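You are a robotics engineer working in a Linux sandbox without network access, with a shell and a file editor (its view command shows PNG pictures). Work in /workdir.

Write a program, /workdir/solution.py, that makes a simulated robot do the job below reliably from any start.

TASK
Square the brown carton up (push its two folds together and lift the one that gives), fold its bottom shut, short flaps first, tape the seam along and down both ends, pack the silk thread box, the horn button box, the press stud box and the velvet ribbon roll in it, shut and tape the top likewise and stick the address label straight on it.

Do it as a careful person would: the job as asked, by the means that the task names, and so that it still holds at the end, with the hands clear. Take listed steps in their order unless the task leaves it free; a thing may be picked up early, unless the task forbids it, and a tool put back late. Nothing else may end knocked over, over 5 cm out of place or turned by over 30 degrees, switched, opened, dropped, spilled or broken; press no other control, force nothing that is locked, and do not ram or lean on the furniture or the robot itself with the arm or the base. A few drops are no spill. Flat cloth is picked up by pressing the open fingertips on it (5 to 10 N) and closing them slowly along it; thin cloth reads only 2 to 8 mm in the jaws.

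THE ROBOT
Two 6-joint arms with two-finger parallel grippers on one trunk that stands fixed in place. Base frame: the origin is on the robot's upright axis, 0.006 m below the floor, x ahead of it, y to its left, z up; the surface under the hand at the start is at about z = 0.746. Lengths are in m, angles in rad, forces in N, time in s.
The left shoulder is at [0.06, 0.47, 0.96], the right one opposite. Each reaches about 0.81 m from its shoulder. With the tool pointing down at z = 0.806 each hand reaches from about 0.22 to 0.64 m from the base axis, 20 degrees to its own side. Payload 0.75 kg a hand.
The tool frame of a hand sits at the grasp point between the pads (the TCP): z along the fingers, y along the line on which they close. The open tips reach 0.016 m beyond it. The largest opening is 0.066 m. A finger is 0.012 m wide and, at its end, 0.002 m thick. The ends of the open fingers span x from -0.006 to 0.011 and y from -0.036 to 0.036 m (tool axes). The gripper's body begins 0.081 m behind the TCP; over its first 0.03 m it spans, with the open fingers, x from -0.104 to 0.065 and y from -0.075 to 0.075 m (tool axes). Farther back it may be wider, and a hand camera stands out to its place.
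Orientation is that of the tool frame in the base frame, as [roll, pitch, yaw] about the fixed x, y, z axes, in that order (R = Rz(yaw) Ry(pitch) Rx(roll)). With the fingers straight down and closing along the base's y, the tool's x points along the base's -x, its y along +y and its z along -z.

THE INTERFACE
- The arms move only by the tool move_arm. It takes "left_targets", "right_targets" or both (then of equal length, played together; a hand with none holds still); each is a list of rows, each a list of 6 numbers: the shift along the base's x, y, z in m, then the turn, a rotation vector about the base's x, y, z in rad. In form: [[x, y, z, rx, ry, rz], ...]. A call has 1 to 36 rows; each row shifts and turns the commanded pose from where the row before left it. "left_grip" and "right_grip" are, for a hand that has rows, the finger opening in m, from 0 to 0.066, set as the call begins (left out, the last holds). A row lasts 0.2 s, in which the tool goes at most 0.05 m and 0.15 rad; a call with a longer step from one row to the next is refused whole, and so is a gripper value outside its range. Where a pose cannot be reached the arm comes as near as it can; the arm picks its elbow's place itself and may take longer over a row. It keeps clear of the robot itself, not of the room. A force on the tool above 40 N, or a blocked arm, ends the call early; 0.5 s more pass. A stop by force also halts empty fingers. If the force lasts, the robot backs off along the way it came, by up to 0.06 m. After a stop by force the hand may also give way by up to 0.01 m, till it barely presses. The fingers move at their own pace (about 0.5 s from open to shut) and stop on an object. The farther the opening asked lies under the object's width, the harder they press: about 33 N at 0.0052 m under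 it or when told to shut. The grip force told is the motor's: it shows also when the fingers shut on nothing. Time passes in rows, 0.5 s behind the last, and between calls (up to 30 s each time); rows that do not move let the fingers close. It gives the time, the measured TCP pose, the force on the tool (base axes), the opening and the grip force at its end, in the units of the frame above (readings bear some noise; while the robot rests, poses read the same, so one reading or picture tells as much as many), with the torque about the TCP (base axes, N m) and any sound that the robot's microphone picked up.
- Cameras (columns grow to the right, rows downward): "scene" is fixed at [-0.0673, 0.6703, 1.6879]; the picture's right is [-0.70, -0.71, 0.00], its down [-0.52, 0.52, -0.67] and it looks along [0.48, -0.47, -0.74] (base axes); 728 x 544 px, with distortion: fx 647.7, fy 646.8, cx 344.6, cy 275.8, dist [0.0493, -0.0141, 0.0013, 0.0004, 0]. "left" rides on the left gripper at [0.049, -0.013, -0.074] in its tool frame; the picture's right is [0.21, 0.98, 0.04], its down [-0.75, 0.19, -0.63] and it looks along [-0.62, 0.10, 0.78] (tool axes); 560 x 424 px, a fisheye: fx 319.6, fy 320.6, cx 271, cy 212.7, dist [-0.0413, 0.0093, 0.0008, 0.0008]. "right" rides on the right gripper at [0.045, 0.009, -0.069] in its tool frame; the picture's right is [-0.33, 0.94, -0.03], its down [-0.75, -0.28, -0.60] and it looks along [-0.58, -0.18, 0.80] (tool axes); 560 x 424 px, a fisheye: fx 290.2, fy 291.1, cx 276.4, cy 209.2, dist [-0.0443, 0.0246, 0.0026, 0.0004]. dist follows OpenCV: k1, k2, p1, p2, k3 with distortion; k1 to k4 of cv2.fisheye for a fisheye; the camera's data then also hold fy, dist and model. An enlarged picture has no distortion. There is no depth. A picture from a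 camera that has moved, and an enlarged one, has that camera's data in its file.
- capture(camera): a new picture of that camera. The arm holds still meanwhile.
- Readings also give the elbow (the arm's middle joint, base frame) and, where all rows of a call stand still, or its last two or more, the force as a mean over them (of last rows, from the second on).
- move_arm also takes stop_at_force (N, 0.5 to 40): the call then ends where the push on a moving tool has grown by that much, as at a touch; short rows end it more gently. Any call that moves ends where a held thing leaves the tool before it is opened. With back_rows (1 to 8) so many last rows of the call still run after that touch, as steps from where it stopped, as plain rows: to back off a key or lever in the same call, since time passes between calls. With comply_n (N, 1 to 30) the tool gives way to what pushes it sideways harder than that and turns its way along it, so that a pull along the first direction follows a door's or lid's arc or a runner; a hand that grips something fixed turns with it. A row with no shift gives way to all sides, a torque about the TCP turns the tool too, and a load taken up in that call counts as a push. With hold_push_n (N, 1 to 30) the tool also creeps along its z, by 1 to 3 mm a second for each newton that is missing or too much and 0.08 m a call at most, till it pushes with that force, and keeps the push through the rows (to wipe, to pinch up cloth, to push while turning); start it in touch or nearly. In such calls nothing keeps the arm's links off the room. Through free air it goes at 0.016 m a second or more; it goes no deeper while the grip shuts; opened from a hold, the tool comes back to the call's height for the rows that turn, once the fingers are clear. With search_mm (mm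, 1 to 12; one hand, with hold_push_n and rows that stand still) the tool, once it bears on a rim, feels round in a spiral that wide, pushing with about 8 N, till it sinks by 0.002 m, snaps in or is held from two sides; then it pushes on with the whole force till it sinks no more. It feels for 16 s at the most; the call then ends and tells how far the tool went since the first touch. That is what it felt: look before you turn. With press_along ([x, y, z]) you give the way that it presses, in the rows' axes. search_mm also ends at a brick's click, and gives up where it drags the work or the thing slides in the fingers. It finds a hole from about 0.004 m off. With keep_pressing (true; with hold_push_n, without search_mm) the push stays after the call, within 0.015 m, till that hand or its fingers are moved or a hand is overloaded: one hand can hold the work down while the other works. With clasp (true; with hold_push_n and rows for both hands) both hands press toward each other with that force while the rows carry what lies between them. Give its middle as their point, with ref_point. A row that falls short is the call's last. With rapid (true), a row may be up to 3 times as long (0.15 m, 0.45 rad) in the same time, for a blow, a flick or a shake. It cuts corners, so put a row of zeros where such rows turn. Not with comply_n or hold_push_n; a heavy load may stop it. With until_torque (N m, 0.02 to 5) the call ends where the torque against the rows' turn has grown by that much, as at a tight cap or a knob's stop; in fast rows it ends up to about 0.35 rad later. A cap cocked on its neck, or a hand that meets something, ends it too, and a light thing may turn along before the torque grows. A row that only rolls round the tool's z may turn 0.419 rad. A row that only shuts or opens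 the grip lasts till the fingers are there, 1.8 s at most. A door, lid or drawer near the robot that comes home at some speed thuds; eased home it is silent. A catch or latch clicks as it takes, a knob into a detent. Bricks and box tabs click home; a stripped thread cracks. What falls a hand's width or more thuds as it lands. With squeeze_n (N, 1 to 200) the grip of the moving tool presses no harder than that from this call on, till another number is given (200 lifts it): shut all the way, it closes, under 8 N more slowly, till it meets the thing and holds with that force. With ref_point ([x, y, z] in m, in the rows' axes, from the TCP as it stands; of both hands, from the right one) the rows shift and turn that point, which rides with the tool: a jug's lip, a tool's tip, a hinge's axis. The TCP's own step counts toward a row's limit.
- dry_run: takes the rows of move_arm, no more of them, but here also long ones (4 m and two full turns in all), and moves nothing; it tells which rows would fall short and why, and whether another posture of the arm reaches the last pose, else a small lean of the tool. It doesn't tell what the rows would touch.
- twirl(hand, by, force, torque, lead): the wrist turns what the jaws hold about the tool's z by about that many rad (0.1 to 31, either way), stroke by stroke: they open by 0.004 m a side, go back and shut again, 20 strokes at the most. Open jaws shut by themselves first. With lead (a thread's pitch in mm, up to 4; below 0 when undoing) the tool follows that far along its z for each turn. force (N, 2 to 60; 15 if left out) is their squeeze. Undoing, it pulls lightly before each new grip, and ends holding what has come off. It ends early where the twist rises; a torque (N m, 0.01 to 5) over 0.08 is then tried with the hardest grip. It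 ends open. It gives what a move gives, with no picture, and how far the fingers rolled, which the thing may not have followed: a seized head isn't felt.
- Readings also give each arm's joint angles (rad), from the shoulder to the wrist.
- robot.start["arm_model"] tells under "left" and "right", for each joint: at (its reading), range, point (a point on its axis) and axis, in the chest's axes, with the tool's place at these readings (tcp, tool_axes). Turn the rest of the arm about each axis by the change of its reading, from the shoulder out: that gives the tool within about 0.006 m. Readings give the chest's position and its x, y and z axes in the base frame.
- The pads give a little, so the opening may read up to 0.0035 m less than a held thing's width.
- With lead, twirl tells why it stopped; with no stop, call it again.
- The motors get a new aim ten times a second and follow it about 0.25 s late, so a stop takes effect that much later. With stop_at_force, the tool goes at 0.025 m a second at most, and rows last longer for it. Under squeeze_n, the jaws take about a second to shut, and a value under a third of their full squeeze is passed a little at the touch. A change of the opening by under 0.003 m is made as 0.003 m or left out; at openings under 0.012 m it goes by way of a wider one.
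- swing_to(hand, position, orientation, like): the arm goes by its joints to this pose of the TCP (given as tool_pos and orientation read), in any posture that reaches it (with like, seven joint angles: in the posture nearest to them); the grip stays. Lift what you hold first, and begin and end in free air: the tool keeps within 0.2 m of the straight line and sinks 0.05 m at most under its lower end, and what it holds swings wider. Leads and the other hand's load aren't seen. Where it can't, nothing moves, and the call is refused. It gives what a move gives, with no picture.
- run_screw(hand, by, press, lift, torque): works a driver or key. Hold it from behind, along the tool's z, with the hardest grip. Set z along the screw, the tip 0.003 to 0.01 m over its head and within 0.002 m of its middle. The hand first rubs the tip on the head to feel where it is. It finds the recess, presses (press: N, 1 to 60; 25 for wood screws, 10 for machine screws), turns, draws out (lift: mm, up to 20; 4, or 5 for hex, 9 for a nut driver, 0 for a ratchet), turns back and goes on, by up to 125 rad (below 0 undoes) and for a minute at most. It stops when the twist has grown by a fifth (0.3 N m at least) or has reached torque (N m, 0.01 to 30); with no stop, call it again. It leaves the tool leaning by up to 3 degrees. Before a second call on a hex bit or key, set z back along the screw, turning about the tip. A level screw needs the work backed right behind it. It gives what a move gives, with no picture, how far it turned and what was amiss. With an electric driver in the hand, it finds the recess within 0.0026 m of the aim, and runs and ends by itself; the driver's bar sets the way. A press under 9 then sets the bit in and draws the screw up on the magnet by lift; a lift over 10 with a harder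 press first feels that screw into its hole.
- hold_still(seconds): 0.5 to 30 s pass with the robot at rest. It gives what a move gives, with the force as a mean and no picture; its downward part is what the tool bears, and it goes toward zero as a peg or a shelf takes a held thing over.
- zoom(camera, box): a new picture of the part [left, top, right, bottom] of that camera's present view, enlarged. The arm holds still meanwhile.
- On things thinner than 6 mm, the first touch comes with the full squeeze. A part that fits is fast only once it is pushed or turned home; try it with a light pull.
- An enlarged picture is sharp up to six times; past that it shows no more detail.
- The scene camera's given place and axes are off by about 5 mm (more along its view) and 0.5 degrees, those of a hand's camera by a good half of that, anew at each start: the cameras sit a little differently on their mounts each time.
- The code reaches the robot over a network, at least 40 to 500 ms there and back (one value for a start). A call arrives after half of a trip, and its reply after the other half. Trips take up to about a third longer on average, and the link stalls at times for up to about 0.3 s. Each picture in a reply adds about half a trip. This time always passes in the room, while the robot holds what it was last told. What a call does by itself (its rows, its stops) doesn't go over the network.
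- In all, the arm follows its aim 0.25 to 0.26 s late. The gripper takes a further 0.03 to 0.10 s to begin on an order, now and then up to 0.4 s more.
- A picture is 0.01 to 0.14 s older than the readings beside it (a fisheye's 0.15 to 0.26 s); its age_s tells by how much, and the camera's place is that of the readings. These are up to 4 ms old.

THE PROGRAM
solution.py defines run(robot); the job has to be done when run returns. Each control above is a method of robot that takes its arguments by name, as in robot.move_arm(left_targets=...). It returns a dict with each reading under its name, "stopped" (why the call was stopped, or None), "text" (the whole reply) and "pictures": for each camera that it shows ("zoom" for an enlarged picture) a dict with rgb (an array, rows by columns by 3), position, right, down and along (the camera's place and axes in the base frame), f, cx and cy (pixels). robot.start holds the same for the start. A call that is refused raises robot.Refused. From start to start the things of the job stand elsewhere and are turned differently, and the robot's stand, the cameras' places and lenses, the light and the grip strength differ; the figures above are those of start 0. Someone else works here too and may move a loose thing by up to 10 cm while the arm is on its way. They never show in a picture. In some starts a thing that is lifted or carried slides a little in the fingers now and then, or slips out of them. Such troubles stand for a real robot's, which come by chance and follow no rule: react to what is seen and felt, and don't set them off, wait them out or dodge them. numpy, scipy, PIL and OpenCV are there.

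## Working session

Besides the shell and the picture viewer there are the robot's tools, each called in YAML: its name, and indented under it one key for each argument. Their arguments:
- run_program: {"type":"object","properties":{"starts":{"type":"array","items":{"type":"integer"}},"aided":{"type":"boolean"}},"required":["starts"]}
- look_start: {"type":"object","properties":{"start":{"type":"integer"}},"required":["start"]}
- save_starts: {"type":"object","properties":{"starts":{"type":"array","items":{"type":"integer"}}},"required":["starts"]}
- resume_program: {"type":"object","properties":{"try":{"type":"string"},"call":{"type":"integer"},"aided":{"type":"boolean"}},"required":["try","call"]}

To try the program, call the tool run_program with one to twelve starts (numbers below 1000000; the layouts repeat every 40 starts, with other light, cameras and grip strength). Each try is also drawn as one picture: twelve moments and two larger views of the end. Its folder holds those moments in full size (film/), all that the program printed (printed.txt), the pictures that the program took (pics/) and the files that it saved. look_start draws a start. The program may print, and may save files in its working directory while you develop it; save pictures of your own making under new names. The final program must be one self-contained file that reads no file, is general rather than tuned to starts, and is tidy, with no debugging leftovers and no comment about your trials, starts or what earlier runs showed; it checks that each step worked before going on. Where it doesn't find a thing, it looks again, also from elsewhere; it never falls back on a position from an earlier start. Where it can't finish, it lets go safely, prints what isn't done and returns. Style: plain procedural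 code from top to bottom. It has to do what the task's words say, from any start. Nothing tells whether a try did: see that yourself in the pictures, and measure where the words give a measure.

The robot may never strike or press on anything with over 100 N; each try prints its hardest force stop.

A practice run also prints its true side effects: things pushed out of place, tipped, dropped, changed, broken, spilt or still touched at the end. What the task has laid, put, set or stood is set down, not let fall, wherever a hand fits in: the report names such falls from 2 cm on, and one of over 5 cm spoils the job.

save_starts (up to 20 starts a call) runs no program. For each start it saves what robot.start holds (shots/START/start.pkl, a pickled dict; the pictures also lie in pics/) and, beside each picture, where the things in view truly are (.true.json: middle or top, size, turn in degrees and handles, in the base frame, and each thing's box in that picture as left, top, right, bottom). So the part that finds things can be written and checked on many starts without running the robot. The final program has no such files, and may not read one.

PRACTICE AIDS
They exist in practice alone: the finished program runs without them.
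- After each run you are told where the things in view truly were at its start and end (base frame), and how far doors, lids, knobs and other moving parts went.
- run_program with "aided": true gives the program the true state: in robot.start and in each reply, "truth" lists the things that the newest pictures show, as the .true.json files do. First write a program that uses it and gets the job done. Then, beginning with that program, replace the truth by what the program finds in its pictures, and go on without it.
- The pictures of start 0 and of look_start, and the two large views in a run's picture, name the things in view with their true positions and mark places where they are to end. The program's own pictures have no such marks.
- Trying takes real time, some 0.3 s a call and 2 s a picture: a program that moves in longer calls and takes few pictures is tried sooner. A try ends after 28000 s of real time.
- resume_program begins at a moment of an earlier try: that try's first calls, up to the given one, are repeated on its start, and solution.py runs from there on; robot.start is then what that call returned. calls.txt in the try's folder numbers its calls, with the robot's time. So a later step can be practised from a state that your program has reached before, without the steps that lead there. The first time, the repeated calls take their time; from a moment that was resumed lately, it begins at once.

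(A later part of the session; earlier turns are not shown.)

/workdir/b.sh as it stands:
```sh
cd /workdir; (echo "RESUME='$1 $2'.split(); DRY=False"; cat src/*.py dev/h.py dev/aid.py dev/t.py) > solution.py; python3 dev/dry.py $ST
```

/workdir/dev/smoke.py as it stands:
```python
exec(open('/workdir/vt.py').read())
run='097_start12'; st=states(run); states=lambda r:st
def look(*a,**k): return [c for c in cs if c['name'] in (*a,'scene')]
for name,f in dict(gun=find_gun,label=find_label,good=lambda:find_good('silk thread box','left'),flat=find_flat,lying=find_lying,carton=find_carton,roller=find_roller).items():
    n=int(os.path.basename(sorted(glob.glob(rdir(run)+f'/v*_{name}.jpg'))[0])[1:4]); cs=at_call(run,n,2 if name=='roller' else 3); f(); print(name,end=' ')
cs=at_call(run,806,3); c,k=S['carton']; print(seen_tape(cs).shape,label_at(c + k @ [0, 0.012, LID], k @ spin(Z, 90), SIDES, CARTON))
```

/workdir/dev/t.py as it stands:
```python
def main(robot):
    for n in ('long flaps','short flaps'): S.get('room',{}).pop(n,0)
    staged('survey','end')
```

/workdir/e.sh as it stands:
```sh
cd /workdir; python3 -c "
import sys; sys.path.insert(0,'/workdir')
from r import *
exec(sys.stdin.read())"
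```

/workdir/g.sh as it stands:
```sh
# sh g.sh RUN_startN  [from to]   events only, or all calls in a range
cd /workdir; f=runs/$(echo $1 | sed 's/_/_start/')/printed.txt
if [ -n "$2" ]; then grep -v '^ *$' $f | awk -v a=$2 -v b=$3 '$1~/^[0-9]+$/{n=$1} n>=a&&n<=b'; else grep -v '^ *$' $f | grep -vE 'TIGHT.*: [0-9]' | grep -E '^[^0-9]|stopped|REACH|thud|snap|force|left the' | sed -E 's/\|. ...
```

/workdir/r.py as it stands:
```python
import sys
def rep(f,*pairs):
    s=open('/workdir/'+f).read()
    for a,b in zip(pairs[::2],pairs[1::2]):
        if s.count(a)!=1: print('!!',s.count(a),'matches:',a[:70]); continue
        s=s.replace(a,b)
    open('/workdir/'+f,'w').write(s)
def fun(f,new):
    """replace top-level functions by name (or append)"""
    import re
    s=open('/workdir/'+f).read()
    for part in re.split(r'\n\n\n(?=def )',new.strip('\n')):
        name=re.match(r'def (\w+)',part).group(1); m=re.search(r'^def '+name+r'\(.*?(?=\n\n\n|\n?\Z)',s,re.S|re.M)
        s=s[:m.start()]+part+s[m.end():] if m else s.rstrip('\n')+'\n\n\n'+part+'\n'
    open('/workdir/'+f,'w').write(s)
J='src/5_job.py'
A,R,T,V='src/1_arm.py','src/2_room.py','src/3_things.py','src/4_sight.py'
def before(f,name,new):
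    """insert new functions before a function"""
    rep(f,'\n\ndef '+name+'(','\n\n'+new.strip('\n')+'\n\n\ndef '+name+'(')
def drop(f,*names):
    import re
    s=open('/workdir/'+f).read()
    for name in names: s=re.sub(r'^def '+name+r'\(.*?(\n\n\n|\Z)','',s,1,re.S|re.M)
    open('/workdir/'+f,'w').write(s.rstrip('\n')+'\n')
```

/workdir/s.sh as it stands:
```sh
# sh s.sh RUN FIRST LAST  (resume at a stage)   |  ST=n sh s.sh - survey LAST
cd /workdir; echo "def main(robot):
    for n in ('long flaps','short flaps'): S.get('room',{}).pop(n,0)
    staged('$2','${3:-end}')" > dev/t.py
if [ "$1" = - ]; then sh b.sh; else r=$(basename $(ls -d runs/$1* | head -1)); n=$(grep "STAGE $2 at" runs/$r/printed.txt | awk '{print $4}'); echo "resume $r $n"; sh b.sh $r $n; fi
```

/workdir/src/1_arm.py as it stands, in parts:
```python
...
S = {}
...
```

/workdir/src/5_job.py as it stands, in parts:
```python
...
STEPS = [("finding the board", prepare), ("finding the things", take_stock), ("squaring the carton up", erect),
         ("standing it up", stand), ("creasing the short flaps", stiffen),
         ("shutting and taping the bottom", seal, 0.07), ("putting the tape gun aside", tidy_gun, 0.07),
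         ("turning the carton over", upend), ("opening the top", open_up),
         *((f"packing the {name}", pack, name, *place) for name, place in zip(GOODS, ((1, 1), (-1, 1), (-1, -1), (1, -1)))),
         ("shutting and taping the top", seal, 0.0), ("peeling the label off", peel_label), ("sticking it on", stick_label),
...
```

View /workdir/pics/m.png

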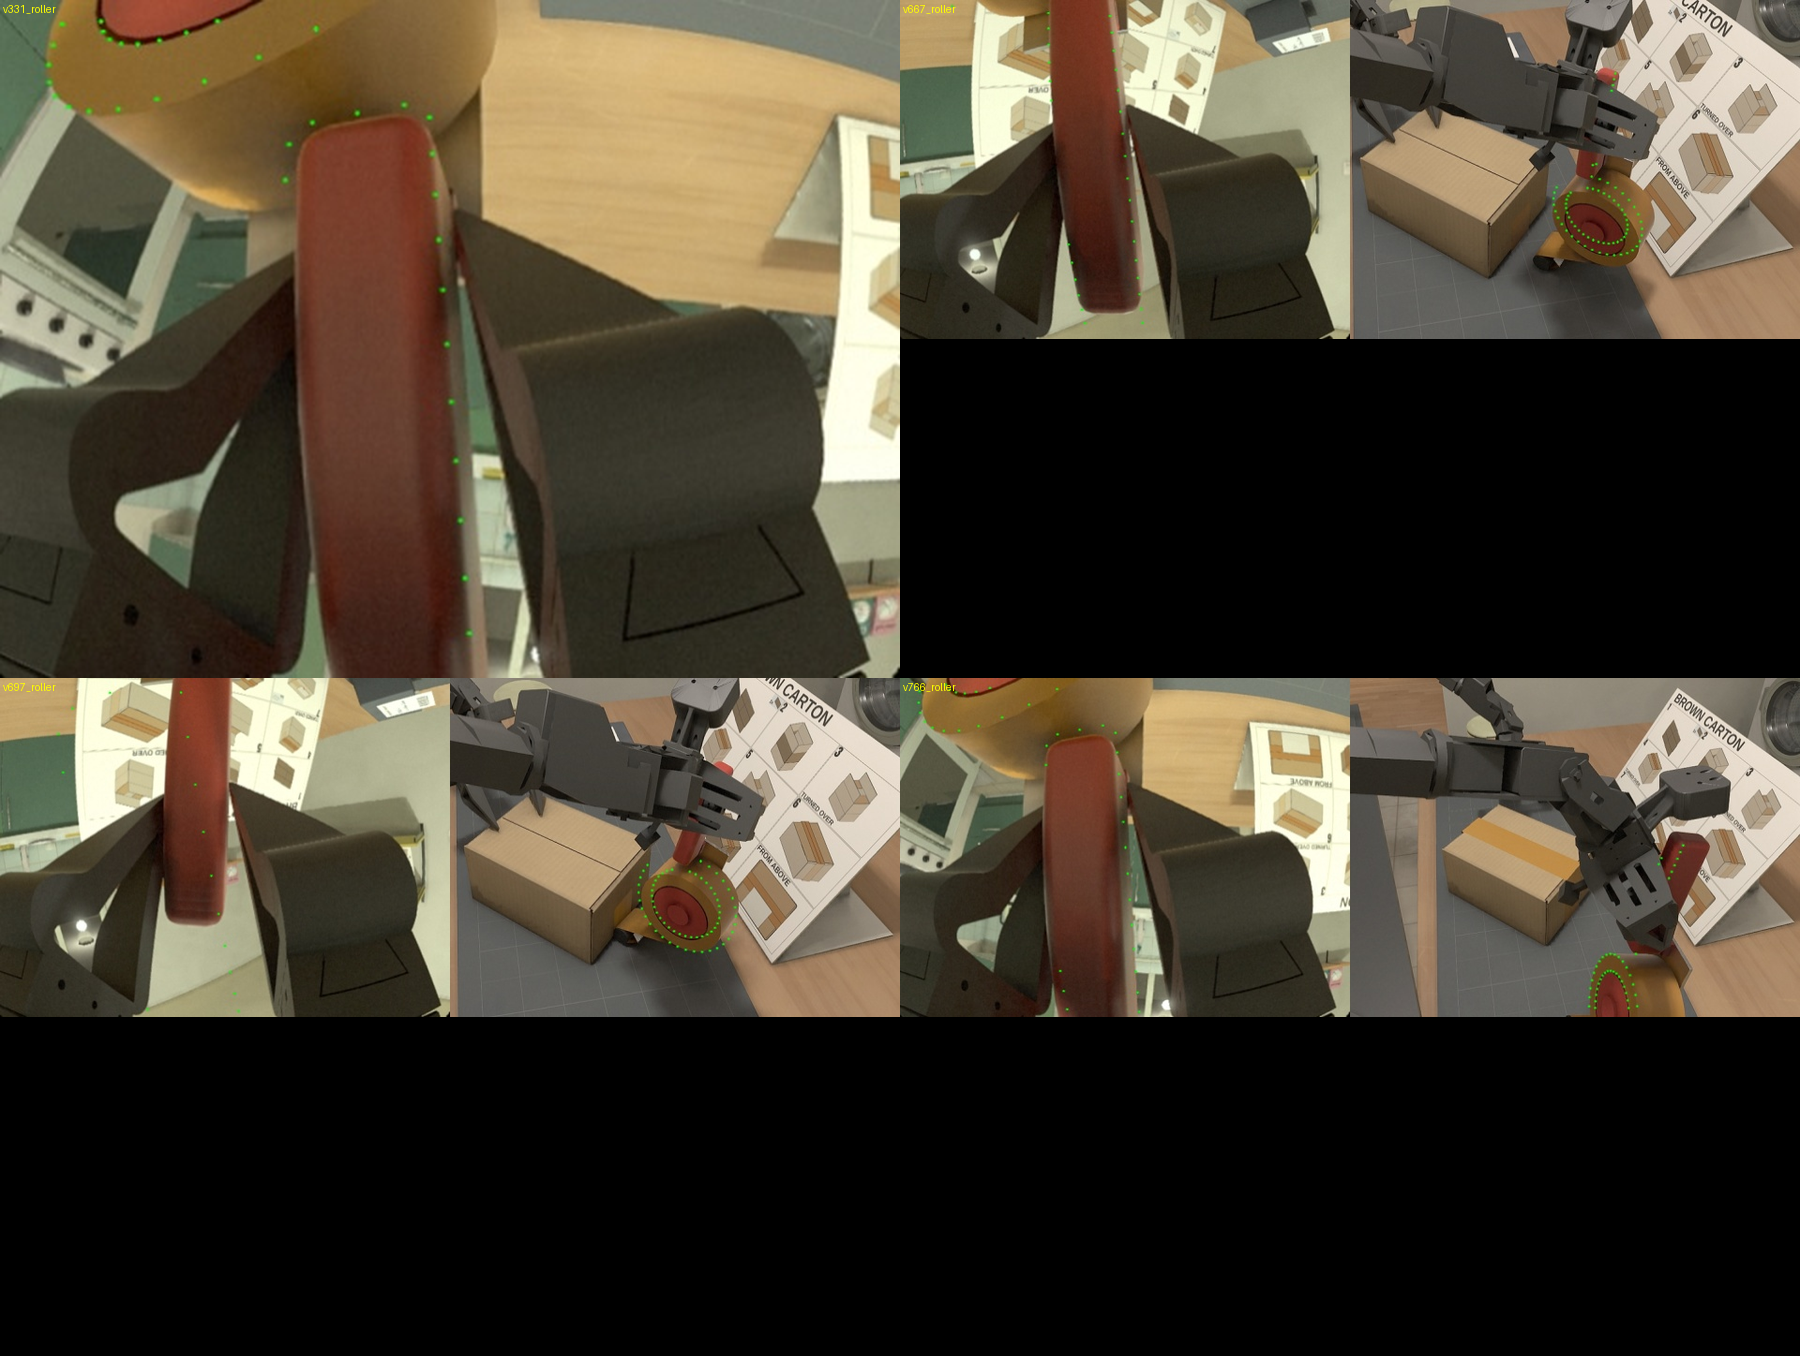

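```bash
cd /workdir && sh g.sh 110_1 650 730 | cut -c1-150
```

```text
654 R[346 -581 866] e[0 -4 -3] F[1 -1 3] g50.7 
 gun q0.71/145 [2,0,0] 1 
658 R[346 -578 809] e[0 -2 -1] F[1 -1 3] g50.7 
659 R[346 -578 756] e[0 -2 -3] F[2 -2 3] g50.7 
660 R[347 -579 756] e[1 -2 -3] F[0 -2 2] g22.4 
662 R[407 -599 924] e[0 0 -5] F[-9 0 -6] g21.8 
663 R[408 -599 980] e[1 1 0] F[-5 3 3] g22.4 
664 R[507 -324 983] e[-3 -2 -5] F[-7 -1 -2] g21.8 
Trouble: the tape gun can't be seen in the hand
669 R[508 -323 984] e[-1 -1 -5] F[-5 -2 -2] g21.8 
670 R[427 -499 978] e[-2 0 -4] F[0 0 -1] g21.8 
674 R[430 -500 931] e[1 -2 -2] F[1 -1 5] g21.8 
676 R[376 -495 760] e[2 -1 1] F[-2 0 13] g21.8 
677 R[377 -496 761] e[3 -2 2] F[1 0 2] g49.9 
678 R[373 -497 865] e[-1 -2 -4] F[-1 1 -5] g49.9 
679 R[374 -498 866] e[-1 -3 -3] F[-1 2 -5] g49.9 
 gun q0.73/109 [1,2,0] 0 
683 R[427 -471 867] e[0 -1 -3] F[-6 1 2] g49.9 
 gun q0.76/169 [1,1,0] 0 
688 R[427 -471 807] e[-1 0 -2] F[1 -1 2] g49.9 
689 R[428 -471 758] e[0 0 -1] F[2 0 3] g49.9 
690 R[428 -470 758] e[0 1 -1] F[1 -2 2] g21.8 
692 R[428 -470 923] e[-2 0 -4] F[-9 -2 -5] g21.8 
693 R[428 -471 971] e[-2 0 -6] F[8 1 -3] g21.8 
694 R[512 -325 998] e[2 -3 9] 2d F[2 -3 11] g23.9 | c[452,-128,797] y-56 
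Trouble: the tape gun can't be seen in the hand
699 R[512 -324 995] e[2 -2 7] 3d F[2 -1 8] g23.9 
700 R[428 -500 981] e[-1 -1 -2] F[0 1 3] g21.8 
704 R[429 -500 930] e[0 -2 -3] F[3 -1 1] g21.8 
706 R[377 -495 763] e[3 -1 4] 2d F[-2 1 16] g21.8 
707 R[378 -495 763] e[3 0 4] 2d F[1 -1 -1] g49.9 
708 R[372 -496 867] e[-2 -2 -2] F[0 1 -5] g49.9 
709 R[372 -496 867] e[-2 -2 -2] F[-1 2 -6] g49.9 
 gun q0.70/87 [1,0,0] 0 
713 R[444 -463 868] e[-1 -2 -1] F[-6 1 1] g49.9 
 gun q0.76/165 [2,0,0] 1 
718 R[446 -462 807] e[0 -1 -2] F[1 -1 2] g49.9 
719 R[445 -462 756] e[-2 -1 -3] F[2 0 2] g49.9 
720 R[445 -461 757] e[-1 0 -3] F[1 -1 3] g21.8 
722 R[429 -461 923] e[-1 0 -4] F[-10 -2 -6] g21.8 
723 R[427 -461 972] e[-3 0 -5] F[8 1 -2] g21.8 
724 R[507 -323 982] e[-3 -1 -6] F[2 -2 0] g21.8 
 roller q0.64/93 [-1,1,0] [0,0,0] slip [0,-4,1] 
728 L[354 -109 854] e[9 -13 43] 5d F[1 -3 24] g66.0 
729 R[492 -300 964] e[-4 0 -8] F[-2 -1 -2] g21.8 
730 R[495 -299 968] e[-1 1 -4] F[-1 0 -9] g21.8 
```

```bash
cd /workdir && sh g.sh 110_11 285 330 | cut -c1-150
```

```text
286 R[396 -625 931] e[0 0 -3] F[-9 2 -6] g21.8 | W92 c[351,-228,880] y-50 FT=5 
287 R[396 -624 979] e[0 0 -5] F[0 1 -5] g21.8 
288 R[542 -321 1061] e[0 0 -8] F[-9 -1 -6] g21.8 
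 roller q0.60/87 [1,-1,-1] [2,-1,0] slip [0,-3,-1] 
292 L[354 -108 935] e[1 -11 47] 5d F[0 -3 24] g66.0 
293 R[529 -300 1042] e[1 2 -12] 2d F[11 1 -2] g21.8 
294 R[528 -302 1053] e[0 0 -1] F[9 2 -3] g21.8 
295 R[515 -288 1054] e[1 -4 -2] F[8 -1 -4] g21.8 | W92 c[349,-227,881] y-50 FT=5 
296 R[513 -286 1056] e[1 -5 -1] F[11 0 -2] g21.8 | W92 c[348,-226,882] y-50 t89 FT=5 
297 R[511 -284 1057] e[2 -5 0] F[12 -1 -2] g21.8 | W92 c[347,-226,882] y-50 t89 FT=5 
298 R[510 -281 1056] e[3 -6 -1] 2d F[13 -1 -2] g21.8 | W92 c[347,-225,883] y-50 t89 FT=5 
299 R[507 -279 1058] e[3 -7 -4] 2d F[3 -2 -10] g21.8 | W92 c[345,-223,884] y-50 t89 FT=5 
300 R[504 -276 1062] e[3 -7 -4] 2d F[4 -2 -10] g21.9 | W92 c[343,-222,885] y-50 t89 FT=5 
301 R[501 -273 1066] e[3 -6 -4] 2d F[4 -3 -10] g21.9 | W92 c[342,-222,885] y-50 t89 FT=5 
302 R[499 -272 1070] e[3 -9 -5] 3d F[4 -3 -10] g21.9 | W92 c[342,-221,885] y-50 t89 FT=5 
303 R[497 -268 1073] e[4 -8 -6] 3d F[5 -3 -10] g21.9 heard: rip | W92 c[341,-220,886] y-50 t89 FT=5 
304 R[492 -262 1085] e[4 -9 -4] 4d F[4 -4 -10] g22.1 | W92 c[339,-219,887] y-50 t88 FT=5 
305 R[504 -271 1121] e[1 -1 -8] F[10 1 0] g21.9 | W92 c[350,-227,880] y-50 FT=5 
306 R[505 -269 1111] e[2 1 13] 2d F[7 1 17] g21.8 heard: snap, rip | W92 c[353,-229,878] y-50 FT=5 
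307 R[462 -222 1111] e[1 -1 13] 2d F[7 1 10] g21.8 heard: rip, rip 
308 L[340 -89 968] e[-1 1 -2] F[4 -9 -2] g66.0 | W92 c[353,-229,879] y-50 FT=5 
309 L[398 -116 1066] e[-1 0 -1] F[-3 8 2] 
310 L[340 -160 1103] e[1 0 -7] F[-1 0 2] 
311 L[425 -107 956] e[1 2 -2] F[-14 12 -1] | W92 c[352,-229,879] y-50 FT=5 
312 L[427 -108 955] e[3 1 -3] F[14 -12 1] 
313 L[422 -110 971] e[-2 -1 13] F[14 -14 0] 
314 L[421 -110 931] e[-3 -1 3] F[4 -3 3] 
315 L[420 -110 929] e[-1 -10 45] 5d F[2 -4 21] 
316 R[370 -108 1112] e[5 -2 12] 2d F[0 -6 6] g21.9 heard: rip, rip, rip, rip | W92 c[352,-228,879] y-50 FT=5 
317 R[318 -46 1102] e[4 -3 8] 2d F[0 -8 2] g21.9 heard: rip, rip 
318 R[246 36 1046] e[0 -1 -8] F[2 -13 -6] g21.8 
319 R[249 33 1011] e[0 -1 -7] F[0 2 1] g21.8 
320 R[250 33 1019] e[2 -1 1] F[1 -7 -7] g21.8 
321 R[257 21 1024] e[-6 4 -4] F[-3 15 -4] g21.9 
322 R[258 19 1027] e[-7 5 -3] F[-5 16 -5] g21.9 heard: rip 
323 R[264 11 989] e[-10 7 -2] 3d F[-4 7 0] g22.8 heard: rip 
324 R[309 -44 1047] e[-13 10 3] 4d F[-5 17 3] g23.0 
325 R[301 -31 1042] e[0 -2 -6] F[-1 -9 -6] g22.1 
326 R[519 -292 1160] e[0 -1 -7] F[-9 -2 -10] g21.9 heard: snap 
327 L[432 -85 971] e[-1 0 3] F[15 -13 1] 
328 R[375 -664 977] e[1 2 -8] F[8 -5 -3] g21.9 
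 roller q0.75/108 [1,0,-1] [-2,1,0] slip [-1,-5,0] 
```

```bash
cd /workdir && cat > f.sh <<'EOF'
# final build
cd /workdir; cat src/*.py > solution.py; python3 - <<'PY'
import ast,re,collections
s=open('/workdir/solution.py').read(); t=ast.parse(s)
uses=collections.Counter(n.id for n in ast.walk(t) if isinstance(n,ast.Name) and isinstance(n.ctx,ast.Load))
defs=[n.name for n in ast.walk(t) if isinstance(n,(ast.FunctionDef,ast.ClassDef))]+[x.id for n in t.body if isinstance(n,ast.Assign) for g in n.targets for x in ast.walk(g) if isinstance(x,ast.Name)]+[(a.asname or a.name) for n in t.body if isinstance(n,(ast.Import,ast.ImportFrom)) for a in n.names]
print('unused',[d for d in defs if not uses[d]])
for f in ast.walk(t):
    if isinstance(f,ast.FunctionDef):
        st={n.id for n in ast.walk(f) if isinstance(n,ast.Name) and isinstance(n.ctx,ast.Store)}|{a.arg for a in f.args.args}
        ld={n.id for n in ast.walk(f) if isinstance(n,ast.Name) and isinstance(n.ctx,ast.Load)}
        if st-ld-{'_'}: print(f.name,st-ld-{'_'})
import builtins
allst={n.id for n in ast.walk(t) if isinstance(n,ast.Name) and isinstance(n.ctx,ast.Store)}|{n.arg for n in ast.walk(t) if isinstance(n,ast.arg)}|set(defs)|set(dir(builtins))|{n.name for n in ast.walk(t) if isinstance(n,ast.ExceptHandler)}
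print('undefined',set(uses)-allst)
print(len(s.split('\n')),'lines, longest',max(map(len,s.split('\n'))), [w for w in ('open(','truth','pickle','imread','imwrite') if w in s])
PY
EOF
python3 dev/smoke.py; ST=12 sh s.sh - survey end; sh f.sh; grep -n '#' solution.py | grep -v '# ----' | cut -c1-170
```

```text
gun label good flat lying carton roller (15,) 0.01581221324861088
END 417 1132
unused ['run']
in_jaws {'k'}
pick {'k'}
undefined set()
2383 lines, longest 153 []
75:# A pose is (place of the fingertips' middle, tool axes). BASE and ZERO hold where each arm truly stands
76:# and what its joint readings lack, as far as the cameras have shown.
287:# A block is (middle, axes, half sizes). S["room"] names lists of blocks; S["held"] has those in each hand.
504:    # The wrist passes through straight by its bend alone; a swing does that more surely than rows.
514:# The standing carton has x across the seam, y along it and z up, from the middle of its walls.
515:# Its walls and upper flaps count round from +x; a flap's angle is 0 upright and 90 shut.
588:# S["errors"] has, for each camera, its shift and turn on its mount; for a hand's camera there follow
589:# its arm's joint offsets and the shift and turn of that arm's base.
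669:# Edges are an array of short strokes, each a pair of points.
770:# These two have the dark board to their left. The flat carton is counted from the middle of its left fold.
804:# A shape gives a thing's edges and blocks from its x, y, z, turn and further values.
805:# A hue is a direction in the plane of red against green and blue against green.
2183:# Each step begins with a look, so that it can be tried again, and ends with a check.
```

```bash
cd /workdir && sh e.sh <<'EOF'
rep(J,'''    c, k, half = S["room"][name][0]
    across = at''','''    c, _, half = S["room"][name][0]
    across = at''','''        c, k, half = S["room"][name][0]
        if np.linalg.norm(c - before''','''        c, _, half = S["room"][name][0]
        if np.linalg.norm(c - before''')
rep(A,'''import math
from contextlib''','''"""Erect a flat carton, tape its bottom, pack four goods in it, tape its top and label it.

The file runs from the arms through room to move and sight to the steps of the job, which STEPS lists near the end."""

import math
from contextlib''')
EOF
python3 dev/smoke.py; ST=12 sh s.sh - survey end; sh f.sh; python3 -c "import solution; print(solution.run)"; cp -r src bak/src_111
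```

```text
gun label good flat lying carton roller (15,) 0.01581221324861088
END 417 1132
unused ['run']
undefined set()
2387 lines, longest 153 []
<function run at 0x7fe7d28e0720>
```

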